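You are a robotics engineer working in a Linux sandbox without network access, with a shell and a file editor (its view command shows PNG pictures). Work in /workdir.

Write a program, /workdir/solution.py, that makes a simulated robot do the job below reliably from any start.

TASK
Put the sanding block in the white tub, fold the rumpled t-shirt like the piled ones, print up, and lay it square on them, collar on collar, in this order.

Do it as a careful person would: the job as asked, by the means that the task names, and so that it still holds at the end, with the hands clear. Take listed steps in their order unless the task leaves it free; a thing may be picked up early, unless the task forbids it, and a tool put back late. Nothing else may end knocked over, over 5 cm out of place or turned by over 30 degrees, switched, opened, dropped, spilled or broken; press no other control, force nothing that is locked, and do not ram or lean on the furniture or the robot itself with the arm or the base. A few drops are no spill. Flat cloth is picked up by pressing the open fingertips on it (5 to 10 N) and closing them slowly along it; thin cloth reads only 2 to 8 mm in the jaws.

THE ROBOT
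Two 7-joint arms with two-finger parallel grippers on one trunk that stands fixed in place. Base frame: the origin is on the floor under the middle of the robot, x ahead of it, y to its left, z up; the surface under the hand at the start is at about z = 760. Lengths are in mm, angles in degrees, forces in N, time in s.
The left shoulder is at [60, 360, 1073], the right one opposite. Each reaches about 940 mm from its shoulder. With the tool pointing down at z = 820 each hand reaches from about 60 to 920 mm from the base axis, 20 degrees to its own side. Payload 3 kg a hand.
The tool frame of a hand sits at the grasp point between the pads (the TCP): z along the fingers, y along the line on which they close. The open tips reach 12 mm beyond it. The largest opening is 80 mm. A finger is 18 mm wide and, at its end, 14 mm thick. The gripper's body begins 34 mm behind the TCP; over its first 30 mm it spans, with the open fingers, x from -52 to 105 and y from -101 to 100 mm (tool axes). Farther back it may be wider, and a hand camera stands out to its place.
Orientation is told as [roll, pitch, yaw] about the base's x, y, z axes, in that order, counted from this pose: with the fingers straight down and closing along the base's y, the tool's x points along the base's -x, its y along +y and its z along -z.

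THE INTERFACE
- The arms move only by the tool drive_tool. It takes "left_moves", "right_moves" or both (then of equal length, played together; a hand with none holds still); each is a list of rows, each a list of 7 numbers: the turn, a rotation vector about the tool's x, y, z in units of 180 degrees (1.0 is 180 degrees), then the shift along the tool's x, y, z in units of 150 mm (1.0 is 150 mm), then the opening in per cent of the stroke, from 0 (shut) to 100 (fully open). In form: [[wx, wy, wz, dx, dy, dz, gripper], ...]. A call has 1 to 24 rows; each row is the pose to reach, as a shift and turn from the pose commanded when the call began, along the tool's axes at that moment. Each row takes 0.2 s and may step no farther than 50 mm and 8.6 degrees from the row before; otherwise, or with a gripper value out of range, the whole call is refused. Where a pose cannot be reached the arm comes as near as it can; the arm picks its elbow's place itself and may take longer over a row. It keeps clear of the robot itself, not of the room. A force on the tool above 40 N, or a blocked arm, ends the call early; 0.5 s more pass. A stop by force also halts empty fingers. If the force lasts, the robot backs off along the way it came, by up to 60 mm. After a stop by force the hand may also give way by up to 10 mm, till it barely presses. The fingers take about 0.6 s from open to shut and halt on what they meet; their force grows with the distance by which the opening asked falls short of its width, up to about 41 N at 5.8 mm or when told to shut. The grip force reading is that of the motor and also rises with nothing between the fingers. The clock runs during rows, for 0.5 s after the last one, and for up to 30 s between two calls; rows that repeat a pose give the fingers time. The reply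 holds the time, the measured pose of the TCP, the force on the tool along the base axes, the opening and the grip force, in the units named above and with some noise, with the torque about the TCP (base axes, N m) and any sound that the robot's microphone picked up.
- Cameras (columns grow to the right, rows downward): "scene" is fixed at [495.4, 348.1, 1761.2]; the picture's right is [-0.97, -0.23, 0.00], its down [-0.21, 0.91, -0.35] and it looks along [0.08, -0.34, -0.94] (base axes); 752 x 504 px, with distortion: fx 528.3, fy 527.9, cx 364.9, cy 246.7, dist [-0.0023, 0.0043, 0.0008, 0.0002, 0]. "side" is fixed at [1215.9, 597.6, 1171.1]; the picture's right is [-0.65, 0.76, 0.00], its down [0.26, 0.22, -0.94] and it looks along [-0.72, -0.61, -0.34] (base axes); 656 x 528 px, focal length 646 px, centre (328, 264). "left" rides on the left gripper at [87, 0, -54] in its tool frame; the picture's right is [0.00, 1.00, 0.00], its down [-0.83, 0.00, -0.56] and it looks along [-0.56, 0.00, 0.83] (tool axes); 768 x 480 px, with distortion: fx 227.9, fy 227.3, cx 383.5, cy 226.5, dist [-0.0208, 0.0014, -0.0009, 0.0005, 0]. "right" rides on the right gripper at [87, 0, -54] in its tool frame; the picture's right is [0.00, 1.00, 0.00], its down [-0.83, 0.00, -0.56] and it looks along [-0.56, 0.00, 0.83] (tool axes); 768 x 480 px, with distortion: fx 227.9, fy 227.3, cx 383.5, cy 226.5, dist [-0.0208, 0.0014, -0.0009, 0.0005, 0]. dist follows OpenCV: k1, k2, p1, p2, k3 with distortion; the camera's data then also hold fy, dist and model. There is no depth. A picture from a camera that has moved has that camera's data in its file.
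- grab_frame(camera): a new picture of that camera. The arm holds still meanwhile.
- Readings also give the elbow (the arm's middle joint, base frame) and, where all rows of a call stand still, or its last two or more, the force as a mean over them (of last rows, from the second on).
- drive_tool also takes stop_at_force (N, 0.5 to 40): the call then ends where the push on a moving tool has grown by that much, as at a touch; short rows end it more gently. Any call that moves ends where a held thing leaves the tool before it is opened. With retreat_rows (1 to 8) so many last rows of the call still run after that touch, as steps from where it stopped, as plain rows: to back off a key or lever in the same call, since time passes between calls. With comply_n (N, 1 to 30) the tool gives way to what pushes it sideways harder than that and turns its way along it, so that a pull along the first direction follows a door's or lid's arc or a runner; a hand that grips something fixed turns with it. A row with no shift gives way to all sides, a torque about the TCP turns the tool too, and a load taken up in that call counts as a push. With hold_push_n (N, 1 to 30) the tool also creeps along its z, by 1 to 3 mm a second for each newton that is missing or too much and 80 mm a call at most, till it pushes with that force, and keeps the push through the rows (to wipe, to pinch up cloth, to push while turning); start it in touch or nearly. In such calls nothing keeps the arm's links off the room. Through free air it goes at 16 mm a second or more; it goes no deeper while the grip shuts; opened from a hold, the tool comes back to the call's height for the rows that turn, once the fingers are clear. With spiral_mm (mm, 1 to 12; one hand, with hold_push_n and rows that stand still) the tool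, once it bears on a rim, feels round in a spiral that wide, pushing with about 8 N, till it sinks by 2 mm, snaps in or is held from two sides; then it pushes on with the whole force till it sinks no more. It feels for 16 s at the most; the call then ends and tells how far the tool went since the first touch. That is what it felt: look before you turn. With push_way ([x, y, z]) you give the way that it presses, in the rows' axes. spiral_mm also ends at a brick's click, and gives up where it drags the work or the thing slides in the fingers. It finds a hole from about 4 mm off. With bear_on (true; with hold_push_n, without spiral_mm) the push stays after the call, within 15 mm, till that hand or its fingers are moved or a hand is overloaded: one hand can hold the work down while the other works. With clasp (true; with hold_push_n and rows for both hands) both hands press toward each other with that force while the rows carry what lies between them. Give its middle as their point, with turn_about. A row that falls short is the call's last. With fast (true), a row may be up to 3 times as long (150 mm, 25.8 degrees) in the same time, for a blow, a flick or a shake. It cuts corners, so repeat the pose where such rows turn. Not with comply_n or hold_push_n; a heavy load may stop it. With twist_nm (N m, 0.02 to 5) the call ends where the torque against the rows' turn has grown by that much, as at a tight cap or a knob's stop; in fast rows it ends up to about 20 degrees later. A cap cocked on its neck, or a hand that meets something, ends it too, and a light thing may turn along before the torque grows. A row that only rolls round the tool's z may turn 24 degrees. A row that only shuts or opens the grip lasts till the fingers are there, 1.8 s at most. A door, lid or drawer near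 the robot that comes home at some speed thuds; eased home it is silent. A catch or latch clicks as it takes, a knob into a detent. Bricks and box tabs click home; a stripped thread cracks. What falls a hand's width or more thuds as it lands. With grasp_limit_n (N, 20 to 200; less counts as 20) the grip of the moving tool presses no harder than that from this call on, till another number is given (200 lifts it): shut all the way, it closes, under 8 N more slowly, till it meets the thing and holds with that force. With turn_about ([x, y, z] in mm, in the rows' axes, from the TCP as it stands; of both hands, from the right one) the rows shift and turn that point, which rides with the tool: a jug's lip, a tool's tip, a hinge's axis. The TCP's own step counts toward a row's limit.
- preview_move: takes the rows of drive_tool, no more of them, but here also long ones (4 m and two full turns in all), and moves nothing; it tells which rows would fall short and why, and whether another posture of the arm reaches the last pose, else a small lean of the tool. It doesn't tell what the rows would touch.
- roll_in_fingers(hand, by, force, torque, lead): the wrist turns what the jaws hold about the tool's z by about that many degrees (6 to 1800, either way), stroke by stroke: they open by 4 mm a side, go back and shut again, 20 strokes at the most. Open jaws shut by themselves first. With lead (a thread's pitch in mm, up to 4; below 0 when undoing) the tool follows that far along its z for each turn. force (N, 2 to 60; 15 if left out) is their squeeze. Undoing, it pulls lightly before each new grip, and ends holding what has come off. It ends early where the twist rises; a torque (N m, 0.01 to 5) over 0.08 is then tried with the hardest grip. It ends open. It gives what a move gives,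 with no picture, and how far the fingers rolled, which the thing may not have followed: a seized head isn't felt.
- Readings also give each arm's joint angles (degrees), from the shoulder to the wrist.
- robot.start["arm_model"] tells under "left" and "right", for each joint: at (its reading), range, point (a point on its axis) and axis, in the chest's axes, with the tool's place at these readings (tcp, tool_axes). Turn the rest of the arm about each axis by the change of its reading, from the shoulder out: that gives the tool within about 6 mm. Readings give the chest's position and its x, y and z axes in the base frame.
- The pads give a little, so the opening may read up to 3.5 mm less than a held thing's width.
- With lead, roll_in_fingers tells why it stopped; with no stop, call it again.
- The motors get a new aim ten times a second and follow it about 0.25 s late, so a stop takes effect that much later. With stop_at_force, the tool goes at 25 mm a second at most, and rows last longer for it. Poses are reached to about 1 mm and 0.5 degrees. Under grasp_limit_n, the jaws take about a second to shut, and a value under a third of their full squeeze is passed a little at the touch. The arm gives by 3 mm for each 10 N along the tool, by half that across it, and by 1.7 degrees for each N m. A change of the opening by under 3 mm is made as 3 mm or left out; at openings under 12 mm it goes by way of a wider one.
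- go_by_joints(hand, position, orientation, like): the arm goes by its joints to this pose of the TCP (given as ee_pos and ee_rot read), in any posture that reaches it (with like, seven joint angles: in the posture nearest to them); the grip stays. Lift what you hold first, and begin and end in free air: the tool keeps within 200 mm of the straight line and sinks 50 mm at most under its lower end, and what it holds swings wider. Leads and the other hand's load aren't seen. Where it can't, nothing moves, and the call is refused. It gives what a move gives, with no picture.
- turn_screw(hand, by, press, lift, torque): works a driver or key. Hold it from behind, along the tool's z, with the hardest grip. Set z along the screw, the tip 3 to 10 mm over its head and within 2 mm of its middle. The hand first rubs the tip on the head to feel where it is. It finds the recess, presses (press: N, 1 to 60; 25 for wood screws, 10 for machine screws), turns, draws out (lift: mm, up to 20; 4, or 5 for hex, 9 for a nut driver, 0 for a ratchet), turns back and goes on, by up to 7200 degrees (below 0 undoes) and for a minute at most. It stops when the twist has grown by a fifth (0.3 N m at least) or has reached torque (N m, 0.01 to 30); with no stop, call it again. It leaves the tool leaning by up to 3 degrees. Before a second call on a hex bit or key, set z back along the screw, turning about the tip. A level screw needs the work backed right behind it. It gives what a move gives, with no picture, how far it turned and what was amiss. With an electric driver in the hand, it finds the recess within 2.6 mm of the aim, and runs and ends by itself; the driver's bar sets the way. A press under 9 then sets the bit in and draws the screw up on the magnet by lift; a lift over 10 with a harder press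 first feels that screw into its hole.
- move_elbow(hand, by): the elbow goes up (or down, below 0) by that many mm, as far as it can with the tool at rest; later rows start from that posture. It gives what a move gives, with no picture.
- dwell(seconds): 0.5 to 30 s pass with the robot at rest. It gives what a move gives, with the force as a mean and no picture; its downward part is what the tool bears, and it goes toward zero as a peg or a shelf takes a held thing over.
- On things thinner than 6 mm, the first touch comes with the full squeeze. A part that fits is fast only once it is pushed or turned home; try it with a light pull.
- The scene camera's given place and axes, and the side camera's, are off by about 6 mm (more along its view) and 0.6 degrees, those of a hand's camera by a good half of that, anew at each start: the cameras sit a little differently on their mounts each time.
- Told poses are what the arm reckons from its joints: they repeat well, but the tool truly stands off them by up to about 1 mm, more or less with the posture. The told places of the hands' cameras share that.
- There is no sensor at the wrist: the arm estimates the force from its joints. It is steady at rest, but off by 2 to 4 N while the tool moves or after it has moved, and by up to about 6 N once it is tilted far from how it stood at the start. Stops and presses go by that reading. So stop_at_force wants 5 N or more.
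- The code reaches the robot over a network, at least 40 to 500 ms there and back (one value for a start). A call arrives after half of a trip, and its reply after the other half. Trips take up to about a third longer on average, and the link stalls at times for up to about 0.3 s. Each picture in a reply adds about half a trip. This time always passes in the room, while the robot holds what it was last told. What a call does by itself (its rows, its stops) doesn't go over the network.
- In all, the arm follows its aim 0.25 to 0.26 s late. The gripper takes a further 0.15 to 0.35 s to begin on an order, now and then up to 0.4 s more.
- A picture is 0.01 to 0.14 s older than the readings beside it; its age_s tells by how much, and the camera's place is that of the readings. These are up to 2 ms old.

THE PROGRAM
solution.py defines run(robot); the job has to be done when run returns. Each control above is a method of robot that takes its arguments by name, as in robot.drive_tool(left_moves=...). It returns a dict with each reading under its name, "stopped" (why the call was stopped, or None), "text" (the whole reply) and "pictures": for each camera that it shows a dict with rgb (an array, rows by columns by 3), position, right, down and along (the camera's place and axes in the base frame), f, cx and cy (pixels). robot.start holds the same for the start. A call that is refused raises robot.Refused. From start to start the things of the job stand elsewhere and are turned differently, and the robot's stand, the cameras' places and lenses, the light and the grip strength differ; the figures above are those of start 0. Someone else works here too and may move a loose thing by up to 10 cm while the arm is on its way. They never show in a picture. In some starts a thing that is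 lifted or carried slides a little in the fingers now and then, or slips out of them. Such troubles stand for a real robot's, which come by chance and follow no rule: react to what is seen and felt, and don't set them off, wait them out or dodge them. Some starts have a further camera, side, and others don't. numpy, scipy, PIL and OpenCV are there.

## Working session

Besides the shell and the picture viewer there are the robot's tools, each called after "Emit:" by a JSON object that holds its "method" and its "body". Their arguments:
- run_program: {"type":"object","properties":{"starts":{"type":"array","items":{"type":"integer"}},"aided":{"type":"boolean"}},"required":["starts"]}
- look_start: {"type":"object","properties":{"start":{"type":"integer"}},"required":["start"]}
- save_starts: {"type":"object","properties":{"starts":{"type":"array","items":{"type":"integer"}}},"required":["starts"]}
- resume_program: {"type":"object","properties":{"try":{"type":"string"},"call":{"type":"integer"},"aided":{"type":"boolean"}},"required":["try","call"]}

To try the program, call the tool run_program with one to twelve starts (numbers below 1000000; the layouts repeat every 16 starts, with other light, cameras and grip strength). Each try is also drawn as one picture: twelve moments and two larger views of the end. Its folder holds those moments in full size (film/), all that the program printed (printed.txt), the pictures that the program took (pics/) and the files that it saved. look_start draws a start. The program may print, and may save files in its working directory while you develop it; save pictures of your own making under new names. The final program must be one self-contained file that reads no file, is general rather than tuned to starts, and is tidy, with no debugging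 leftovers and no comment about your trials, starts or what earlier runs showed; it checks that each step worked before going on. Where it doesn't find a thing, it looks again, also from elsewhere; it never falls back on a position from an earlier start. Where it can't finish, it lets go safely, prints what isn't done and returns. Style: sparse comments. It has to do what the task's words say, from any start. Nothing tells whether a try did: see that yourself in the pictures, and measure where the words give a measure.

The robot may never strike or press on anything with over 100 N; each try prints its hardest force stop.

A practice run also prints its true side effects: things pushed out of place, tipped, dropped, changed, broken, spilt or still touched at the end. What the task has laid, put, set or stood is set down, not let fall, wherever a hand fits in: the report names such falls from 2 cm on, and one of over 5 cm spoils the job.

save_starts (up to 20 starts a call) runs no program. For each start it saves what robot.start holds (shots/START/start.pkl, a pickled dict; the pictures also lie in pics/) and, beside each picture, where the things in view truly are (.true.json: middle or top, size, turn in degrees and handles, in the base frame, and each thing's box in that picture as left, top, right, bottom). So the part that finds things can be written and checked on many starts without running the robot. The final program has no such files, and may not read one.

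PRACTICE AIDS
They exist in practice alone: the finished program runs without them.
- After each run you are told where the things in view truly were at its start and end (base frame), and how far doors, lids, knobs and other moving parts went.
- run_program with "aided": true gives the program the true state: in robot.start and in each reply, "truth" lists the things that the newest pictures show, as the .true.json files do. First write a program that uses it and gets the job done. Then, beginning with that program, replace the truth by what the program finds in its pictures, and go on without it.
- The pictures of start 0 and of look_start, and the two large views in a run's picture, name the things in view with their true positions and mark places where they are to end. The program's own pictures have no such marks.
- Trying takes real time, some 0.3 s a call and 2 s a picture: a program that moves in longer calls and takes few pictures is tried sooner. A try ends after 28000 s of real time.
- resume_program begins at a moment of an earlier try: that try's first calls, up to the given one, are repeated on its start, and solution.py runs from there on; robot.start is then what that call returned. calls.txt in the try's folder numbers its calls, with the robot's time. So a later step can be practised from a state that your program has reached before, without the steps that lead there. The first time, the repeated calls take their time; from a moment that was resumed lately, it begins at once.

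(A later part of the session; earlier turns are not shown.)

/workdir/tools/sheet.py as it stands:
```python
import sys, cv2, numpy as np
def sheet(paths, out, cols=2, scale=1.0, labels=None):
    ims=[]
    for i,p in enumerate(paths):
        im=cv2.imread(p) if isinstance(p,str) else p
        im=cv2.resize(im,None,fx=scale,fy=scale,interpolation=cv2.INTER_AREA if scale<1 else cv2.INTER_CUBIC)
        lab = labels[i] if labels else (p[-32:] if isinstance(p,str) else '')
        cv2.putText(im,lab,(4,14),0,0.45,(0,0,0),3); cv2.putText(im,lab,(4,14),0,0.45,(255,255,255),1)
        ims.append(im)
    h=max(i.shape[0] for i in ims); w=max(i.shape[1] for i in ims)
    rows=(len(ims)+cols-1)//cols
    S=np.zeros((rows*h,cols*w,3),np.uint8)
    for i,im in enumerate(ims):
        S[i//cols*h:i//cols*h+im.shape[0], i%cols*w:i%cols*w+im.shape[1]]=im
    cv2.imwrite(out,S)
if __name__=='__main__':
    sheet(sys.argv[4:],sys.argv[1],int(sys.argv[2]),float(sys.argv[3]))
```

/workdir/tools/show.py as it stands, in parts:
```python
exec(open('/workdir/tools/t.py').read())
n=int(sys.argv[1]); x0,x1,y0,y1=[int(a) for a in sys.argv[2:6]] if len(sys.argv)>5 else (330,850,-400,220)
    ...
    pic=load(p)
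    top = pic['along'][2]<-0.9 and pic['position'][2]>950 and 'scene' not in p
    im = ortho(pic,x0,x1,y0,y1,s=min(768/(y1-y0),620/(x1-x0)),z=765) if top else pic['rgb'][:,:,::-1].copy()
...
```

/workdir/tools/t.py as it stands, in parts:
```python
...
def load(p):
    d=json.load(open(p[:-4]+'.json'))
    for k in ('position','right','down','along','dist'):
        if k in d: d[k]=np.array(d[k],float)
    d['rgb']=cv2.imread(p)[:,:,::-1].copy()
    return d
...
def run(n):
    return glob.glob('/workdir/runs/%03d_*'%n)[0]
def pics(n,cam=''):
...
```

View /workdir/view/a.jpg

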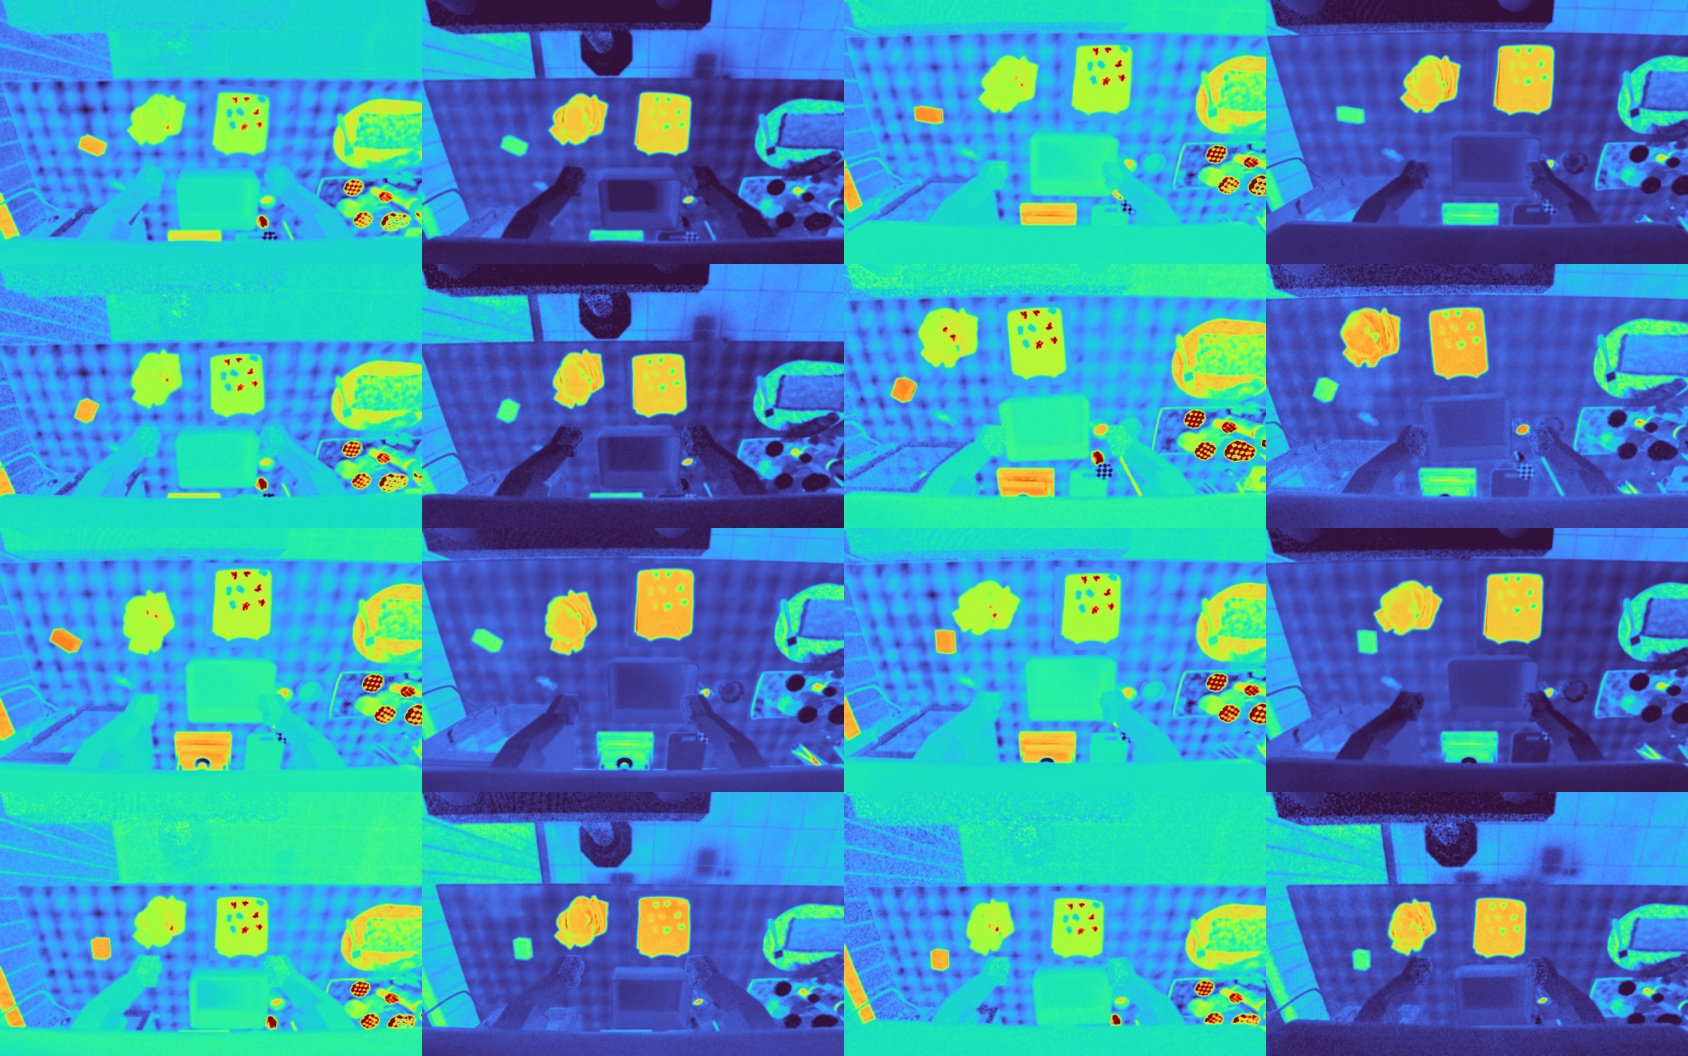

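```bash
mkdir -p /workdir/src; cd /workdir; cat > src/a_base.py <<'E'
"""Put the sanding block in the tub, then fold the t-shirt and lay it on the pile.

Lengths are in mm and angles in degrees, in the base frame. The state of a hand is
[x, y, z, yaw, lean about x, lean about y, opening].
"""
import itertools

import cv2
import numpy as np
from scipy.spatial.transform import Rotation

HANDS = ("left", "right")
SIDE = {"left": 1, "right": -1}
SHOULDER = {h: np.array([60.0, 360.0 * SIDE[h], 1073.0]) for h in HANDS}
DOWN = np.diag([-1.0, 1.0, -1.0])

TABLE = 760.0
TIP = TABLE + 12  # height of the TCP when the fingertips touch the table
CRUISE = TABLE + 150

BLOCK = (85.0, 55.0, 29.0)
TUB = (300.0, 230.0, 80.0)
PILE = (218.0, 182.0, 51.0)


class Trouble(Exception):
    """A step did not go as planned; it may be tried again."""


def unit(v):
    return np.asarray(v, float) / max(np.linalg.norm(v), 1e-9)


def way(angle):
    return np.array([np.cos(np.radians(angle)), np.sin(np.radians(angle))])


def angle_of(v):
    return float(np.degrees(np.arctan2(v[1], v[0])))


def across(v):
    return np.array([-v[1], v[0]])


def wrap(angle, period=360.0):
    return (angle + period / 2) % period - period / 2


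def gap(a, b):
    return float(np.linalg.norm(np.subtract(a, b)))


def state(xy, z, yaw, opening, lean=(0.0, 0.0)):
    return np.array([xy[0], xy[1], z, yaw, lean[0], lean[1], opening], float)


def changed(s, xy=None, z=None, opening=None, up=0.0):
    s = s.copy()
    s[:2] = s[:2] if xy is None else xy
    s[2] = (s[2] if z is None else z) + up
    s[6] = s[6] if opening is None else opening
    return s


def leaning(direction, degrees):
    """The lean that swings the fingertips toward a horizontal direction."""
    return -across(unit(direction[:2])) * degrees


def axes(s):
    lean = Rotation.from_rotvec([s[4], s[5], 0.0], degrees=True)
    return (lean * Rotation.from_euler("z", s[3], degrees=True)).as_matrix() @ DOWN


def rectangle(centre, yaw, length, width):
    u = way(yaw)
    signs = ((1, 1), (-1, 1), (-1, -1), (1, -1))
    return np.array([centre + a * length / 2 * u + b * width / 2 * across(u) for a, b in signs])


class Arms:
    """Drives the hands through lists of states and keeps the latest readings."""

    def __init__(self, robot):
        self.robot = robot
        self.last = robot.start
        self.at = {h: state((0, 0), 0, 0, self.width(h)) for h in HANDS}
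        self.tint = {}
        self.take(robot.start)

    def take(self, reply):
        self.last = reply
        for h in HANDS:
            turn = Rotation.from_euler("xyz", reply[h + "_ee_rot"], degrees=True)
            up = turn.apply([0.0, 0.0, 1.0])
            lean = across(unit(up[:2])) * np.degrees(np.arccos(np.clip(up[2], -1, 1)))
            rest = Rotation.from_rotvec([*lean, 0.0], degrees=True).inv() * turn
            old = self.at[h]
            yaw = old[3] + wrap(angle_of(rest.apply([1.0, 0.0, 0.0])) - old[3])
            self.at[h] = np.array([*reply[h + "_ee_pos"], yaw, *lean, old[6]])

    def width(self, h):
        return self.last[h + "_width"]

    def force(self, h):
        return np.array(self.last[h + "_contact_force"])

    def steps(self, legs, step=45.0):
        """Cuts legs, each {hand: state}, into rows that are short enough."""
        now = {h: self.at[h] for leg in legs for h in leg}
        rows = []
        for leg in legs:
            goal = {**now, **leg}
            n = 1
            for h in now:
                d = goal[h] - now[h]
                n = max(n, np.linalg.norm(d[:3]) / step, np.linalg.norm(d[3:6]) / 7.5)
            n = int(np.ceil(n))
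            for k in range(1, n + 1):
                rows.append({h: changed(now[h] + (goal[h] - now[h]) * k / n, opening=goal[h][6]) for h in now})
            now = goal
        return rows

    def go(self, *legs, step=45.0, **options):
        """Returns why the robot stopped early, or None."""
        rows = self.steps(legs, step)
        for first in range(0, len(rows), 20):
            part = rows[first:first + 20]
            moves = {}
            for h in part[0]:
                p, frame = self.at[h][:3], axes(self.at[h])
                moves[h + "_moves"] = [
                    [*(Rotation.from_matrix(frame.T @ axes(r[h])).as_rotvec() / np.pi).tolist(),
                     *(frame.T @ (r[h][:3] - p) / 150).tolist(), float(np.clip(r[h][6] / 0.8, 0, 100))]
                    for r in part]
            reply = self.robot.drive_tool(**moves, **options)
            self.at.update(part[-1])
            self.take(reply)
            if reply["stopped"]:
                return reply["stopped"]
        return None

    def move(self, *legs, **options):
        stopped = self.go(*legs, **options)
        if stopped:
            raise Trouble(f"a move was stopped: {stopped}")

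    def look(self, h):
        picture = self.robot.grab_frame(camera=h)["pictures"][h]
        view = View(picture, self.at[h], self.width(h), self.tint.get(h))
        self.tint[h] = view.tint
        return view
E
cat > src/b_vis.py <<'E'


# Seeing. Pictures are mapped onto horizontal planes, in a grid whose rows run along x.

CELL = 2.0
ORIGIN = np.array([100.0, -760.0])
GRID = ORIGIN + CELL * np.indices((500, 720)).transpose(1, 2, 0)


def to_mm(pixels):
    return ORIGIN + CELL * np.asarray(pixels, float).reshape(-1, 2)[:, ::-1]


def to_pixels(points):
    return ((np.asarray(points, float) - ORIGIN) / CELL)[..., ::-1]


def sample(layer, points):
    uv = to_pixels(np.reshape(points, (-1, 1, 2))).astype(np.float32)
    values = cv2.remap(layer.astype(np.float32), uv[..., 0], uv[..., 1], cv2.INTER_LINEAR)
    return values.reshape(np.shape(points)[:-1])


def filled(points):
    mask = np.zeros(GRID.shape[:2], np.uint8)
    hull = cv2.convexHull(np.round(to_pixels(points) * 16).astype(np.int32))
    return cv2.fillConvexPoly(mask, hull, 1, cv2.LINE_8, 4) > 0


def morph(mask, operation, diameter):
    n = 2 * int(diameter / CELL / 2) + 1
    return cv2.morphologyEx(mask.astype(np.uint8), operation, cv2.getStructuringElement(cv2.MORPH_ELLIPSE, (n, n))) > 0


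def blobs(mask, least):
    """Outlines of the patches of at least that area, largest first."""
    found = cv2.findContours(mask.astype(np.uint8), cv2.RETR_EXTERNAL, cv2.CHAIN_APPROX_NONE)[0]
    return sorted((o for o in map(to_mm, found) if area(o) >= least), key=area, reverse=True)


def area(outline):
    return cv2.contourArea(outline.astype(np.float32))


def inside(outline):
    mask = np.zeros(GRID.shape[:2], np.uint8)
    return cv2.fillPoly(mask, [np.round(to_pixels(outline)).astype(np.int32)], 1) > 0


def bounding(outline):
    """Centre, yaw of the long side, length and width of the smallest rectangle."""
    centre, (a, b), yaw = cv2.minAreaRect(outline.astype(np.float32))
    return np.array(centre), yaw + 90 * (b > a), max(a, b), min(a, b)


def corners_of(box):
    return np.array(list(itertools.product(*box)), float)


class View:
    """A picture of a hand camera, with its colours measured against the tablecloth."""

    def __init__(self, picture, hand, opening, tint=None):
        self.picture = picture
        self.eye = np.asarray(picture["position"], float)
        rgb = cv2.GaussianBlur(picture["rgb"].astype(np.float32), (0, 0), 0.6) + 6
        seen = np.ones(rgb.shape[:2], np.uint8)
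        own = [((-55, 36), (-104, 104), (-45, -32))]
        for side in (1, -1):
            own.append(((-13, 13), side * (opening / 2 + np.array([-3, 22])), (-15, 15)))
            own.append(((-16, 18), side * (opening / 2 + np.array([2, 42])), (-40, -12)))
        for box in own:
            uv = self.project(hand[:3] + corners_of(box) @ axes(hand).T, bent=False)
            cv2.fillConvexPoly(seen, cv2.convexHull(uv.astype(np.int32)), 0)
        red, yellow = np.log(rgb[..., 0] / rgb[..., 1]), np.log(rgb[..., 1] / rgb[..., 2])
        self.image = np.dstack([red, yellow, rgb[..., :2].max(-1), seen])
        self.planes = {}
        red, yellow, light, seen = self.plane(TABLE)
        pale = seen & (np.abs(yellow) < 0.3) & (np.abs(red) < 0.3) & (GRID[..., 1] > -450) & (GRID[..., 0] < 750)
        pale &= light > 0.6 * np.percentile(light[pale], 95)
        self.tint = tint or (np.median(red[pale]), np.median(yellow[pale]))
        self.image = (self.image - [*self.tint, 0, 0]) / [1, 1, np.median(light[pale]), 1]
        self.planes = {}

    def project(self, points, bent=True):
        c = self.picture
        d = points - self.eye
        depth = np.maximum(d @ c["along"], 1.0)
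        x, y = d @ c["right"] / depth, d @ c["down"] / depth
        if bent:
            k1, k2, p1, p2, k3 = c.get("dist", np.zeros(5))
            r2 = np.minimum(x * x + y * y, 5.0)
            k = 1 + r2 * (k1 + r2 * (k2 + r2 * k3))
            x, y = x * k + 2 * p1 * x * y + p2 * (r2 + 2 * x * x), y * k + p1 * (r2 + 2 * y * y) + 2 * p2 * x * y
        return np.stack([c["cx"] + c["f"] * x, c["cy"] + c.get("fy", c["f"]) * y], -1)

    def plane(self, z):
        """Redness, yellowness, brightness and visibility of the plane at height z."""
        if z not in self.planes:
            uv = self.project(np.dstack([GRID, np.full(GRID.shape[:2], z)])).clip(-1e4, 1e4).astype(np.float32)
            top = cv2.remap(self.image.astype(np.float32), uv[..., 0], uv[..., 1], cv2.INTER_LINEAR)
            self.planes[z] = top[..., 0], top[..., 1], top[..., 2], top[..., 3] > 0.99
        return self.planes[z]

    def cloth(self, z):
        red, yellow, light, seen = self.plane(z)
        plain = (yellow > 0.42) & (yellow > 1.4 * red) & (light > 0.2)
        return seen & (plain | self.berries(z) & morph(plain, cv2.MORPH_CLOSE, 40))

    def berries(self, z):
        red, yellow, light, seen = self.plane(z)
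        return seen & (red > 0.55) & (light > 0.3)

    def shadow(self, outline, z_low, z_high, z):
        """Where an upright prism appears on the plane at height z."""
        return np.vstack([self.eye[:2] + (outline - self.eye[:2]) * (self.eye[2] - z) / (self.eye[2] - h)
                          for h in (z_low, z_high)])

    def fit_box(self, mask, known, size, centre, yaw, taper=0.0):
        """Fits a box that stands on the table to a mask at the height of its top."""
        top = TABLE + size[2]
        gain = np.where(mask, 1, -1) * known

        def covered(q):
            foot = rectangle(q[:2], q[2], size[0] - taper, size[1] - taper)
            return filled(np.vstack([rectangle(q[:2], q[2], *size[:2]), self.shadow(foot, TABLE, TABLE, top)]))

        best = np.array([*centre, yaw])
        score = gain[covered(best)].sum()
        for step in (16, 8, 4, 2, 1):
            better = True
            while better:
                better = False
                for move in np.vstack([np.eye(3), -np.eye(3)]) * [1, 1, 100 / size[0]] * step:
                    new = gain[covered(best + move)].sum()
                    if new > score:
                        best, score, better = best + move, new, True
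        model = covered(best) & known
        match = (model & mask).sum() / max((model | mask & known).sum(), 1)
        return best[:2], best[2], match * min(1.0, known[covered(best)].mean() / 0.6)


def find_table(view):
    """The table's near edge, its right end and the front of what stands at its back."""
    _, _, light, seen = view.plane(TABLE)
    found = blobs(morph(seen & (light > 0.45), cv2.MORPH_OPEN, 30) & (GRID[..., 0] > 170), 1e5)
    under = [o for o in found if cv2.pointPolygonTest(o.astype(np.float32), tuple(view.eye[:2] + [130, 0]), True) > -60]
    if not under:
        return None
    top = inside(under[0])
    x, y = GRID[:, 0, 0], GRID[0, :, 1]
    near = np.median(x[top[:, np.abs(y - view.eye[1]) < 200].argmax(0)])
    right = np.median(y[top[(x > near + 30) & (x < near + 250)].argmax(1)])
    dark = morph(seen & (light < 0.45), cv2.MORPH_OPEN, 6) & (GRID[..., 0] > near + 300)
    dark = dark[:, (y > right + 100) & (y < right + 600)]
    if dark.any(0).sum() < 20:
        return None
    return near, right, np.percentile(x[dark.argmax(0)][dark.any(0)], 25)


def find_tub(view):
    red, yellow, light, seen = view.plane(TABLE + TUB[2])
    white = seen & (cv2.GaussianBlur(red, (0, 0), 2) > 0.075) & (yellow < 0.18) & (light > 0.5)
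    known = seen & (red < 0.3)
    fits = []
    for outline in blobs(morph(white, cv2.MORPH_OPEN, 40), 25000)[:4]:
        centre, yaw, length, _ = bounding(outline)
        if length < 480:
            fits += [view.fit_box(inside(outline), known, TUB, centre, yaw + turn, 30) for turn in (0, 90)]
    best = max(fits, key=lambda f: f[2], default=None)
    return best[:2] if best and best[2] > 0.75 else None


def find_pile(view):
    """Centre of the pile and the direction of its collars."""
    z = TABLE + PILE[2]
    fits = []
    for outline in blobs(morph(view.cloth(z), cv2.MORPH_OPEN, 14), 25000):
        berries = view.berries(z) & inside(outline)
        centre, yaw, length, width = bounding(outline)
        if berries.sum() * CELL ** 2 > 400 and area(outline) > 0.85 * length * width:
            fit = max((view.fit_box(inside(outline), view.plane(z)[3], PILE, centre, yaw + turn) for turn in (0, 90)),
                      key=lambda f: f[2])
            away = (fit[0] - GRID[berries].mean(0)) @ way(fit[1])
            fits.append((fit[0], wrap(fit[1] + 180 * (away < 0)), fit[2]))
    best = max(fits, key=lambda f: f[2], default=None)
    return best[:2] if best and best[2] > 0.85 else None


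def find_block(view, region):
    """Centre, yaw and size of the block as it lies, flat or on its side."""
    fits = []
    for size in (BLOCK, (BLOCK[0], BLOCK[2], BLOCK[1])):
        red, yellow, light, seen = view.plane(TABLE + size[2])
        red, yellow = cv2.GaussianBlur(red, (0, 0), 1), cv2.GaussianBlur(yellow, (0, 0), 1)
        cork = seen & (red > 0.24) & (yellow > 0.12) & (yellow < 1.4 * red) & (light > 0.15)
        for outline in blobs(morph(cork, cv2.MORPH_OPEN, 12), 1500):
            centre, yaw, length, _ = bounding(outline)
            if length < 150 and sample(region, centre[None])[0] > 0.5:
                fit = max((view.fit_box(inside(outline), seen, size, centre, yaw + turn) for turn in (0, 90)),
                          key=lambda f: f[2])
                fits.append((fit[0], fit[1], size, fit[2] - 0.08 * (size != BLOCK)))
    best = max(fits, key=lambda f: f[3], default=None)
    return best[:3] if best and best[3] > 0.68 else None
E
cat > tools/u.py <<'E'
import json, sys, glob, os, re, time
sys.path.insert(0,'/workdir/tools')
from sheet import sheet
for _f in sorted(glob.glob('/workdir/src/[a-y]_*.py')): exec(compile(open(_f).read(),_f,'exec'))
def loadpic(p):
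    d=json.load(open(p[:-4]+'.json'))
    for k in ('position','right','down','along','dist'):
        if k in d: d[k]=np.array(d[k],float)
    d['rgb']=cv2.imread(p)[:,:,::-1].copy()
    return d
def hand_of(pic):
    C=np.array([[0,1,0],[-.8266,0,-.5628],[-.5628,0,.8266]])
    R=np.array([pic['right'],pic['down'],pic['along']]).T@C
    p=pic['position']-R@[87,0,-54]
    turn=Rotation.from_matrix(R@DOWN); up=turn.apply([0,0,1.])
    lean=across(unit(up[:2]))*np.degrees(np.arccos(np.clip(up[2],-1,1)))
    rest=Rotation.from_rotvec([*lean,0],degrees=True).inv()*turn
    return np.array([*p,angle_of(rest.apply([1.,0,0])),*lean,80])
def loadview(p,opening=80,tint=None):
    pic=loadpic(p); return View(pic,hand_of(pic),opening,tint)
def ortho(pic,x0,x1,y0,y1,z=765,s=1.0,grid=50):
    v=View.__new__(View); v.picture=pic; v.eye=pic['position']
    X,Y=np.meshgrid(np.arange(x1,x0,-1/s),np.arange(y1,y0,-1/s),indexing='ij')
    uv=v.project(np.stack([X,Y,np.full_like(X,z)],-1)).clip(-1e4,1e4).astype(np.float32)
    im=cv2.remap(pic['rgb'][:,:,::-1].copy(),uv[...,0],uv[...,1],cv2.INTER_CUBIC)
    if grid:
        for x in range(int(np.ceil(x0/grid))*grid,int(x1),grid):
            r=int((x1-x)*s); cv2.putText(im,str(x),(0,r+4),0,0.33,(255,0,0),1)
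            for y in range(int(np.ceil(y0/grid))*grid,int(y1),grid):
                cv2.drawMarker(im,(int((y1-y)*s),r),(255,0,0),0,3)
        for y in range(int(np.ceil(y0/grid/2))*grid*2,int(y1),grid*2):
            cv2.putText(im,str(y),(int((y1-y)*s)-14,im.shape[0]-4),0,0.33,(255,0,0),1)
    return im
class Canvas:
    def __init__(s,pic,x0,x1,y0,y1,z=765,k=1.0,grid=50):
        s.im=ortho(pic,x0,x1,y0,y1,z,k,grid); s.x1,s.y1,s.k=x1,y1,k
    def px(s,p):
        p=np.reshape(p,(-1,2)); return np.round(np.stack([(s.y1-p[:,1])*s.k,(s.x1-p[:,0])*s.k],-1)).astype(np.int32)
    def poly(s,p,c=(0,0,255),closed=True): cv2.polylines(s.im,[s.px(p)],closed,c,1)
    def dot(s,p,c=(0,0,255)):
        for q in s.px(p): cv2.circle(s.im,tuple(map(int,q)),3,c,-1)
# layout: door, tub(x,y,yaw), pile(x,y,yaw), block(x,y,yaw), sleeve A, sleeve B
LAY={0:((901,-226),(816,253,-90),(519,337,-92),(602,-239,-116),(540,-74),(456,112)),
1:((851,-176),(741,289,-89),(466,380,-90),(600,-246,151),(548,-118),(472,72)),
2:((751,-176),(663,292,-92),(369,390,-89),(482,-246,-100),(423,-30),(325,149)),
3:((851,-226),(745,255,-90),(467,303,-87),(608,-287,-28),(551,-70),(392,59)),
4:((901,-226),(795,255,-90),(515,327,-85),(609,-259,-31),(557,-52),(418,98)),
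5:((751,-276),(650,198,-88),(369,226,-87),(478,-350,-111),(429,-116),(265,5)),
6:((751,-276),(660,198,-87),(369,170,-87),(525,-351,147),(390,-235),(289,-58)),
7:((851,-176),(745,305,-90),(469,358,-89),(592,-284,146),(535,-56),(412,107)),
8:((751,-176),(654,299,-90),(361,336,-89),(476,-308,-125),(501,-58),(333,59)),
9:((851,-276),(758,199,-89),(473,224,-88),(620,-261,-91),(479,-114),(382,65)),
10:((751,-176),(647,288,-90),(373,357,-90),(478,-173,-7),(382,-114),(340,86)),
11:((851,-276),(745,205,-90),(464,281,-91),(571,-339,-101),(463,-218),(369,-37)),
12:((951,-176),(853,301,-91),(563,344,-88),(651,-205,-5),(597,-53),(486,118)),
13:((951,-176),(845,305,-90),(567,382,-87),(696,-160,127),(619,-31),(468,106)),
14:((951,-176),(845,298,-88),(568,312,-90),(706,-256,170),(643,-102),(489,31)),
15:((751,-176),(646,295,-87),(364,362,-91),(493,-201,-29),(409,2),(257,139))}
def startno(d): return int(d.split('start')[-1])
def runs(n): return sorted(glob.glob('/workdir/runs/%03d_*'%n),key=startno)
np.set_printoptions(precision=1,suppress=True,linewidth=200)
E
cat > /tmp/a.py <<'E'
exec(open('/workdir/tools/u.py').read())
for d in runs(15)+runs(18):
    L=LAY[startno(d)%16]; t=time.time()
    l,r=loadview(d+'/pics/002_left.png'),loadview(d+'/pics/003_right.png')
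    T=find_table(r); tub=find_tub(l); pile=find_pile(l)
    reg=(GRID[...,0]>T[0])&(GRID[...,0]<T[2])&(GRID[...,1]>T[1])&(GRID[...,1]<500)
    bl=find_block(r,reg)
    f=lambda a,b,p: None if a is None else np.array([*(a[0]-b[:2]),wrap(a[1]-b[2],p)])
    print(startno(d),'table',np.array(T)-[L[0][0],L[0][1],L[0][0]],'tub',f(tub,np.array(L[1]),180),'pile',f(pile,np.array(L[2])+[0,0,90],360),'block',f(bl,np.array(L[3]),180),bl and bl[2][2],'%.1fs'%(time.time()-t))
E
python3 /tmp/a.py
```

```text
Traceback (most recent call last):
  File "/tmp/a.py", line 6, in <module>
    reg=(GRID[...,0]>T[0])&(GRID[...,0]<T[2])&(GRID[...,1]>T[1])&(GRID[...,1]<500)
                     ~^^^
TypeError: 'NoneType' object is not subscriptable
```

```bash
cd /workdir; cat > /tmp/b.py <<'E'
exec(open('/workdir/tools/u.py').read())
ims=[]
for d in runs(15)[:3]:
    r=loadview(d+'/pics/003_right.png')
    red,yel,light,seen=r.plane(TABLE)
    im=np.clip(light*170,0,255).astype(np.uint8)[...,None].repeat(3,2); im[~seen]=(255,0,0); im[seen&(light<0.45),2]=120
    ims.append(im[::-1,::-1].copy())
sheet(ims,'view/a.jpg',3,0.8)
E
python3 /tmp/b.py
```

```text
(no output)
```

View /workdir/view/a.jpg

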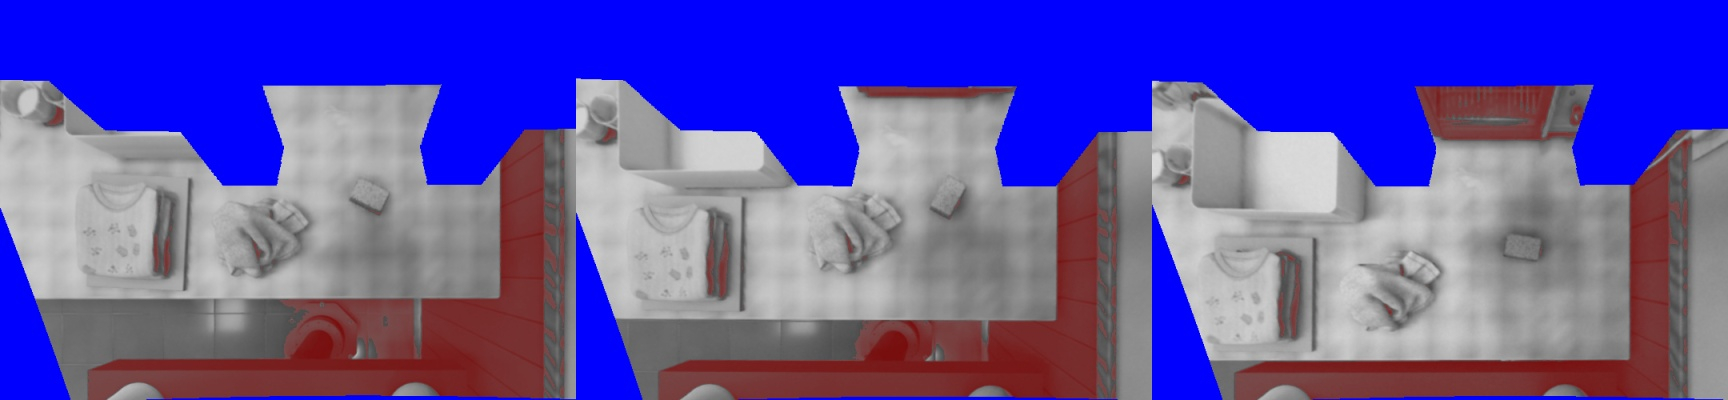

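```bash
cd /workdir; python3 - <<'E'
s=open('src/b_vis.py').read()
a=s.index('def find_table'); b=s.index('def find_tub')
s=s[:a]+'''def find_table(view):
    """The table's near edge, its right end and the front of what stands at its back."""
    _, _, light, seen = view.plane(TABLE)
    light = np.ma.array(light, mask=~seen)
    x, y = GRID[:, 0, 0], GRID[0, :, 1]

    def rise(profile, places):
        jump = (profile[8:] - profile[:-8]).filled(0)
        k = np.convolve(jump, np.hanning(7), "same").argmax()
        return places[k + 4] if jump[k] > 0.12 else None

    near = rise(np.ma.median(light[x < 560][:, np.abs(y) < 350], axis=1), x)
    if near is None:
        return None
    right = rise(np.ma.median(light[(x > near + 20) & (x < near + 280)][:, y < -350], axis=0), y)
    if right is None:
        return None
    dark = morph(light.filled(1) < 0.42, cv2.MORPH_OPEN, 6) & (GRID[..., 0] > near + 350)
    dark = dark[:, (y > right + 100) & (y < right + 600)]
    if dark.any(0).sum() < 20:
        return None
    return near, right, np.percentile(x[dark.argmax(0)][dark.any(0)], 25)


'''+s[b:]
open('src/b_vis.py','w').write(s)
E
cat > /tmp/a.py <<'E'
exec(open('/workdir/tools/u.py').read())
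for d in runs(15)+runs(18):
    L=LAY[startno(d)%16]; t=time.time()
    l,r=loadview(d+'/pics/002_left.png'),loadview(d+'/pics/003_right.png')
    T=find_table(r); tub=find_tub(l); pile=find_pile(l)
    reg=(GRID[...,0]>L[0][0]-540)&(GRID[...,0]<L[0][0])&(GRID[...,1]>L[0][1]-370)&(GRID[...,1]<500)
    bl=find_block(r,reg)
    f=lambda a,b,p: None if a is None else np.array([*(a[0]-b[:2]),wrap(a[1]-b[2],p)])
    print(startno(d),'table',T and np.array(T)-[L[0][0],L[0][1],L[0][0]],'tub',f(tub,np.array(L[1]),180),'pile',f(pile,np.array(L[2])+[0,0,90],360),'block',f(bl,np.array(L[3]),180),bl and bl[2][2],'%.1fs'%(time.time()-t))
E
python3 /tmp/a.py
```

```text
0 table None tub [-579.   277.    -0.3] pile None block [-4.  -5.  -0.6] 29.0 0.5s
1 table [-553. -346.    7.] tub [8.2 8.1 0.5] pile None block [-3.5 -2.7  5.1] 29.0 0.4s
2 table [-555. -340.    1.] tub [-5.8  4.4  0.5] pile None block [-4.8  1.   7. ] 29.0 0.3s
3 table [-547. -346.    3.] tub [10.   0.   1.3] pile None block [-1.3 -5.5 -5.9] 29.0 0.3s
4 table None tub [17.   2.   1.3] pile None block [-5.3 -1.2  6.5] 29.0 0.4s
5 table [-545. -336.   -3.] tub [-13.9  -3.1  -0.4] pile None block [0.1 4.  4. ] 29.0 0.3s
6 table [-549. -340.    1.] tub [-3.8 -1.  -0.1] pile None block [-2.9  3.2 -7.7] 29.0 0.3s
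7 table [-547. -340.   -1.] tub [7.  1.  0.3] pile None block [-5.5  1.3  7.4] 29.0 0.4s
24 table [-551. -334.   -1.] tub [-1.  -3.  -0.7] pile None block [-5.   3.5 -2.6] 29.0 0.3s
25 table [-557. -350.    1.] tub [13.4 -7.4 -0.4] pile None block [-7.  -5.   0.4] 29.0 0.3s
26 table [-551. -334.   -3.] tub [ 2. -5.  0.] pile None block [-7.9 -0.8  1.9] 29.0 0.3s
27 table [-557. -344.   -1.] tub [12.  -1.   1.7] pile None block [-7.1  2.1 -1.5] 29.0 0.3s
28 table None tub None pile [-7.  -3.  -1.1] block [-10.4  -1.6   4.5] 29.0 0.3s
29 table None tub [-563.   225.     1.3] pile None block [-1.7 -5.7  7.3] 29.0 0.3s
30 table None tub None pile None block [-1.4  0.4  1.7] 29.0 0.3s
31 table [-553. -336.   -1.] tub [-6.5  7.  -0.1] pile None block [-9.1  4.4  4.5] 29.0 0.3s
```

```bash
cd /workdir; cat > /tmp/b.py <<'E'
exec(open('/workdir/tools/u.py').read())
ims=[]
for d in runs(15)[:2]+runs(18)[4:6]:
    L=LAY[startno(d)%16]
    l,r=loadview(d+'/pics/002_left.png'),loadview(d+'/pics/003_right.png')
    z=811; c=Canvas(l.picture,L[2][0]-150,L[2][0]+150,L[2][1]-150,L[2][1]+150,z,1.5,0)
    for o in blobs(morph(l.cloth(z), cv2.MORPH_OPEN, 14), 25000):
        c.poly(o); ce,yaw,a,b=bounding(o); fit=l.fit_box(inside(o), l.plane(z)[3], PILE, ce, yaw)
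        print(ce,a,b,area(o)/a/b,(l.berries(z)&inside(o)).sum()*4,fit)
    c.poly(rectangle(np.array(L[2][:2]),L[2][2],189,229),(255,0,0))
    ims.append(c.im)
    z=789; c=Canvas(r.picture,L[3][0]-75,L[3][0]+75,L[3][1]-75,L[3][1]+75,z,3,0)
    red,yel,light,seen=r.plane(z)
    for t,col in ((0.24,(0,0,255)),(0.33,(0,255,0))):
        for o in blobs(cv2.GaussianBlur(red,(0,0),1)>t,1000): c.poly(o,col)
    c.poly(rectangle(np.array(L[3][:2]),L[3][2],85,55),(255,0,0))
    print('block', sample(red,np.array([L[3][:2]])), sample(yel,np.array([L[3][:2]])))
    ims.append(c.im)
sheet(ims,'view/a.jpg',4,0.9)
E
python3 /tmp/b.py
```

```text
[510.4 331.6] 212.99314880371094 184.52162170410156 0.879755220586923 112 (array([512.4, 331.6]), np.float64(180.1307778314713), np.float64(0.8785223538783232))
block [0.3] [0.4]
[457. 375.] 210.0 186.0 0.8747055811571941 184 (array([456., 379.]), np.float64(177.70642201834863), np.float64(0.8361581920903954))
block [0.3] [0.4]
[554. 340.] 220.0 184.0 0.854693675889328 520 (array([556., 341.]), np.float64(180.91743119266056), np.float64(0.8977307418337234))
block [0.3] [0.3]
[559. 373.] 214.0 182.0 0.8193488754236418 328 (array([565., 376.]), np.float64(182.75229357798162), np.float64(0.8659936238044633))
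block [0.4] [0.4]
```

View /workdir/view/a.jpg

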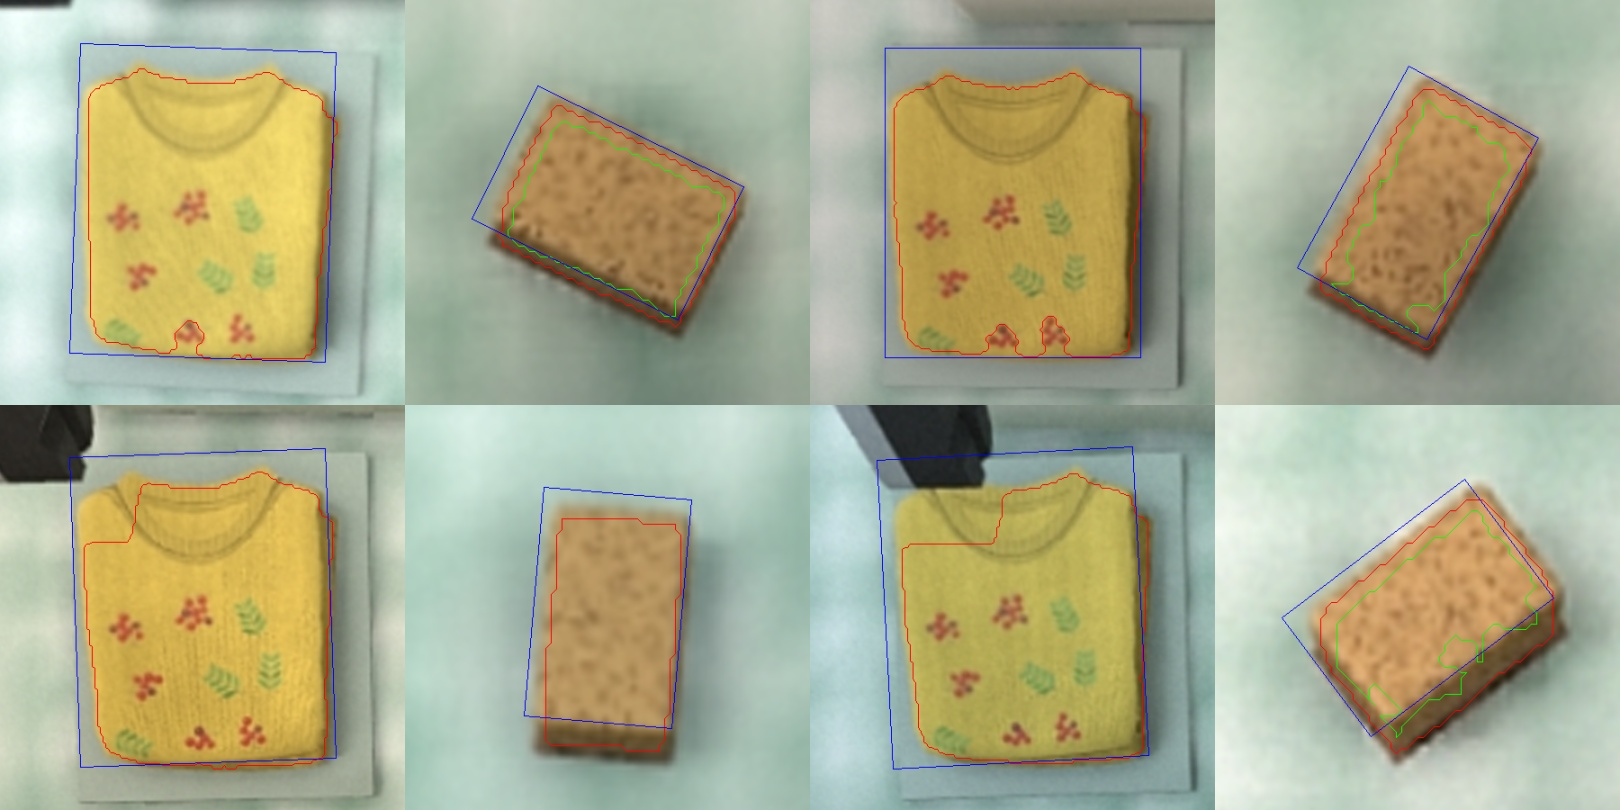

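```bash
cd /workdir; python3 - <<'E'
s=open('src/b_vis.py').read()
s=s.replace('''        plain = (yellow > 0.42) & (yellow > 1.4 * red) & (light > 0.2)
        return seen & (plain | self.berries(z) & morph(plain, cv2.MORPH_CLOSE, 40))
''','''        plain = seen & (yellow > 0.4) & (yellow > 1.5 * red) & (light > 0.2)
        printed = (yellow > 0.25) | (red > 0.25)
        return plain | printed & morph(plain, cv2.MORPH_CLOSE, 50)
''')
s=s.replace("return seen & (red > 0.55) & (light > 0.3)","return seen & (red > 0.36) & (red > 0.75 * yellow) & (light > 0.4)")
s=s.replace('''        cork = seen & (red > 0.24) & (yellow > 0.12) & (yellow < 1.4 * red) & (light > 0.15)
''','''        cork = seen & (red > 0.15) & (yellow > 0.13) & (yellow < 1.7 * red) & (light > 0.15)
''')
s=s.replace("if length < 150 and sample(region, centre[None])[0] > 0.5:","if length < 150 and region[inside(outline)].mean() > 0.5 and np.median(red[inside(outline)]) > 0.23:")
s=s.replace("PILE = (218.0, 182.0, 51.0)","PILE = (205.0, 180.0, 51.0)")
s=s.replace("berries.sum() * CELL ** 2 > 400 and area(outline) > 0.85 * length * width","berries.sum() * CELL ** 2 > 300 and area(outline) > 0.8 * length * width")
s=s.replace("fit = max((view.fit_box(inside(outline), view.plane(z)[3], PILE, centre, yaw + turn) for turn in (0, 90)),","fit = max((view.fit_box(inside(outline), view.plane(z)[3], PILE, centre, yaw + turn, 16) for turn in (0, 90)),")
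open('src/b_vis.py','w').write(s)
s=open('src/a_base.py').read()
s=s.replace("PILE = (218.0, 182.0, 51.0)","PILE = (205.0, 178.0, 51.0)")
open('src/a_base.py','w').write(s)
E
python3 /tmp/a.py
```

```text
0 table None tub [-579.   277.    -0.3] pile [-9.9 -2.2 -2.4] block [-1.  -3.  -1.2] 29.0 0.5s
1 table [-553. -346.    7.] tub [8.2 8.1 0.5] pile [-11.  -2.  -1.] block [ 0.1 -5.7 -0.7] 29.0 0.5s
2 table [-555. -340.    1.] tub [-5.8  4.4  0.5] pile [-2. -7. -0.] block [-3.7  0.9  2.3] 29.0 0.4s
3 table [-547. -346.    3.] tub [10.   0.   1.3] pile [-7. -6. -3.] block [-0.2 -5.4 -0.9] 29.0 0.4s
4 table None tub [17.   2.   1.3] pile [-14.7  -7.9   0.1] block [-0.6 -3.7  3.4] 29.0 0.4s
5 table [-545. -336.   -3.] tub [-13.9  -3.1  -0.4] pile [-11.9  -1.8   0.7] block [0.6 2.6 1.1] 29.0 0.4s
6 table [-549. -340.    1.] tub [-3.8 -1.  -0.1] pile [-5.1  1.2 -0.2] block [-0.9  1.6 -3.6] 29.0 0.4s
7 table [-547. -340.   -1.] tub [7.  1.  0.3] pile [ -5. -10.  -1.] block [-4.2  0.2  2.1] 29.0 0.4s
24 table [-551. -334.   -1.] tub [-1.  -3.  -0.7] pile [-3. -9. -1.] block [-2.9  4.4 -2.3] 29.0 0.4s
25 table [-557. -350.    1.] tub [13.4 -7.4 -0.4] pile [-3. -2. -2.] block [-5. -4.  1.] 29.0 0.4s
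26 table [-551. -334.   -3.] tub [ 2. -5.  0.] pile [ -2.  -10.   -0.5] block [-3.7  1.1  1.9] 29.0 0.4s
27 table [-557. -344.   -1.] tub [12.  -1.   1.7] pile [-4.5 -2.5 -0.2] block [-5.8 -0.2 -2.7] 29.0 0.4s
28 table None tub None pile [-14.   -4.   -2.5] block [-1.  -1.5  5.5] 29.0 0.4s
29 table None tub [-563.   225.     1.3] pile [-10.   -9.   -3.5] block [ 2.9 -4.9 -1.8] 29.0 0.4s
30 table None tub None pile [-14.  -2.   0.] block [ 1.5 -0.5  0.7] 29.0 0.4s
31 table [-553. -336.   -1.] tub [-6.5  7.  -0.1] pile [-2.4 -7.4  1.2] block [-4.9  4.3  2.5] 29.0 0.4s
```

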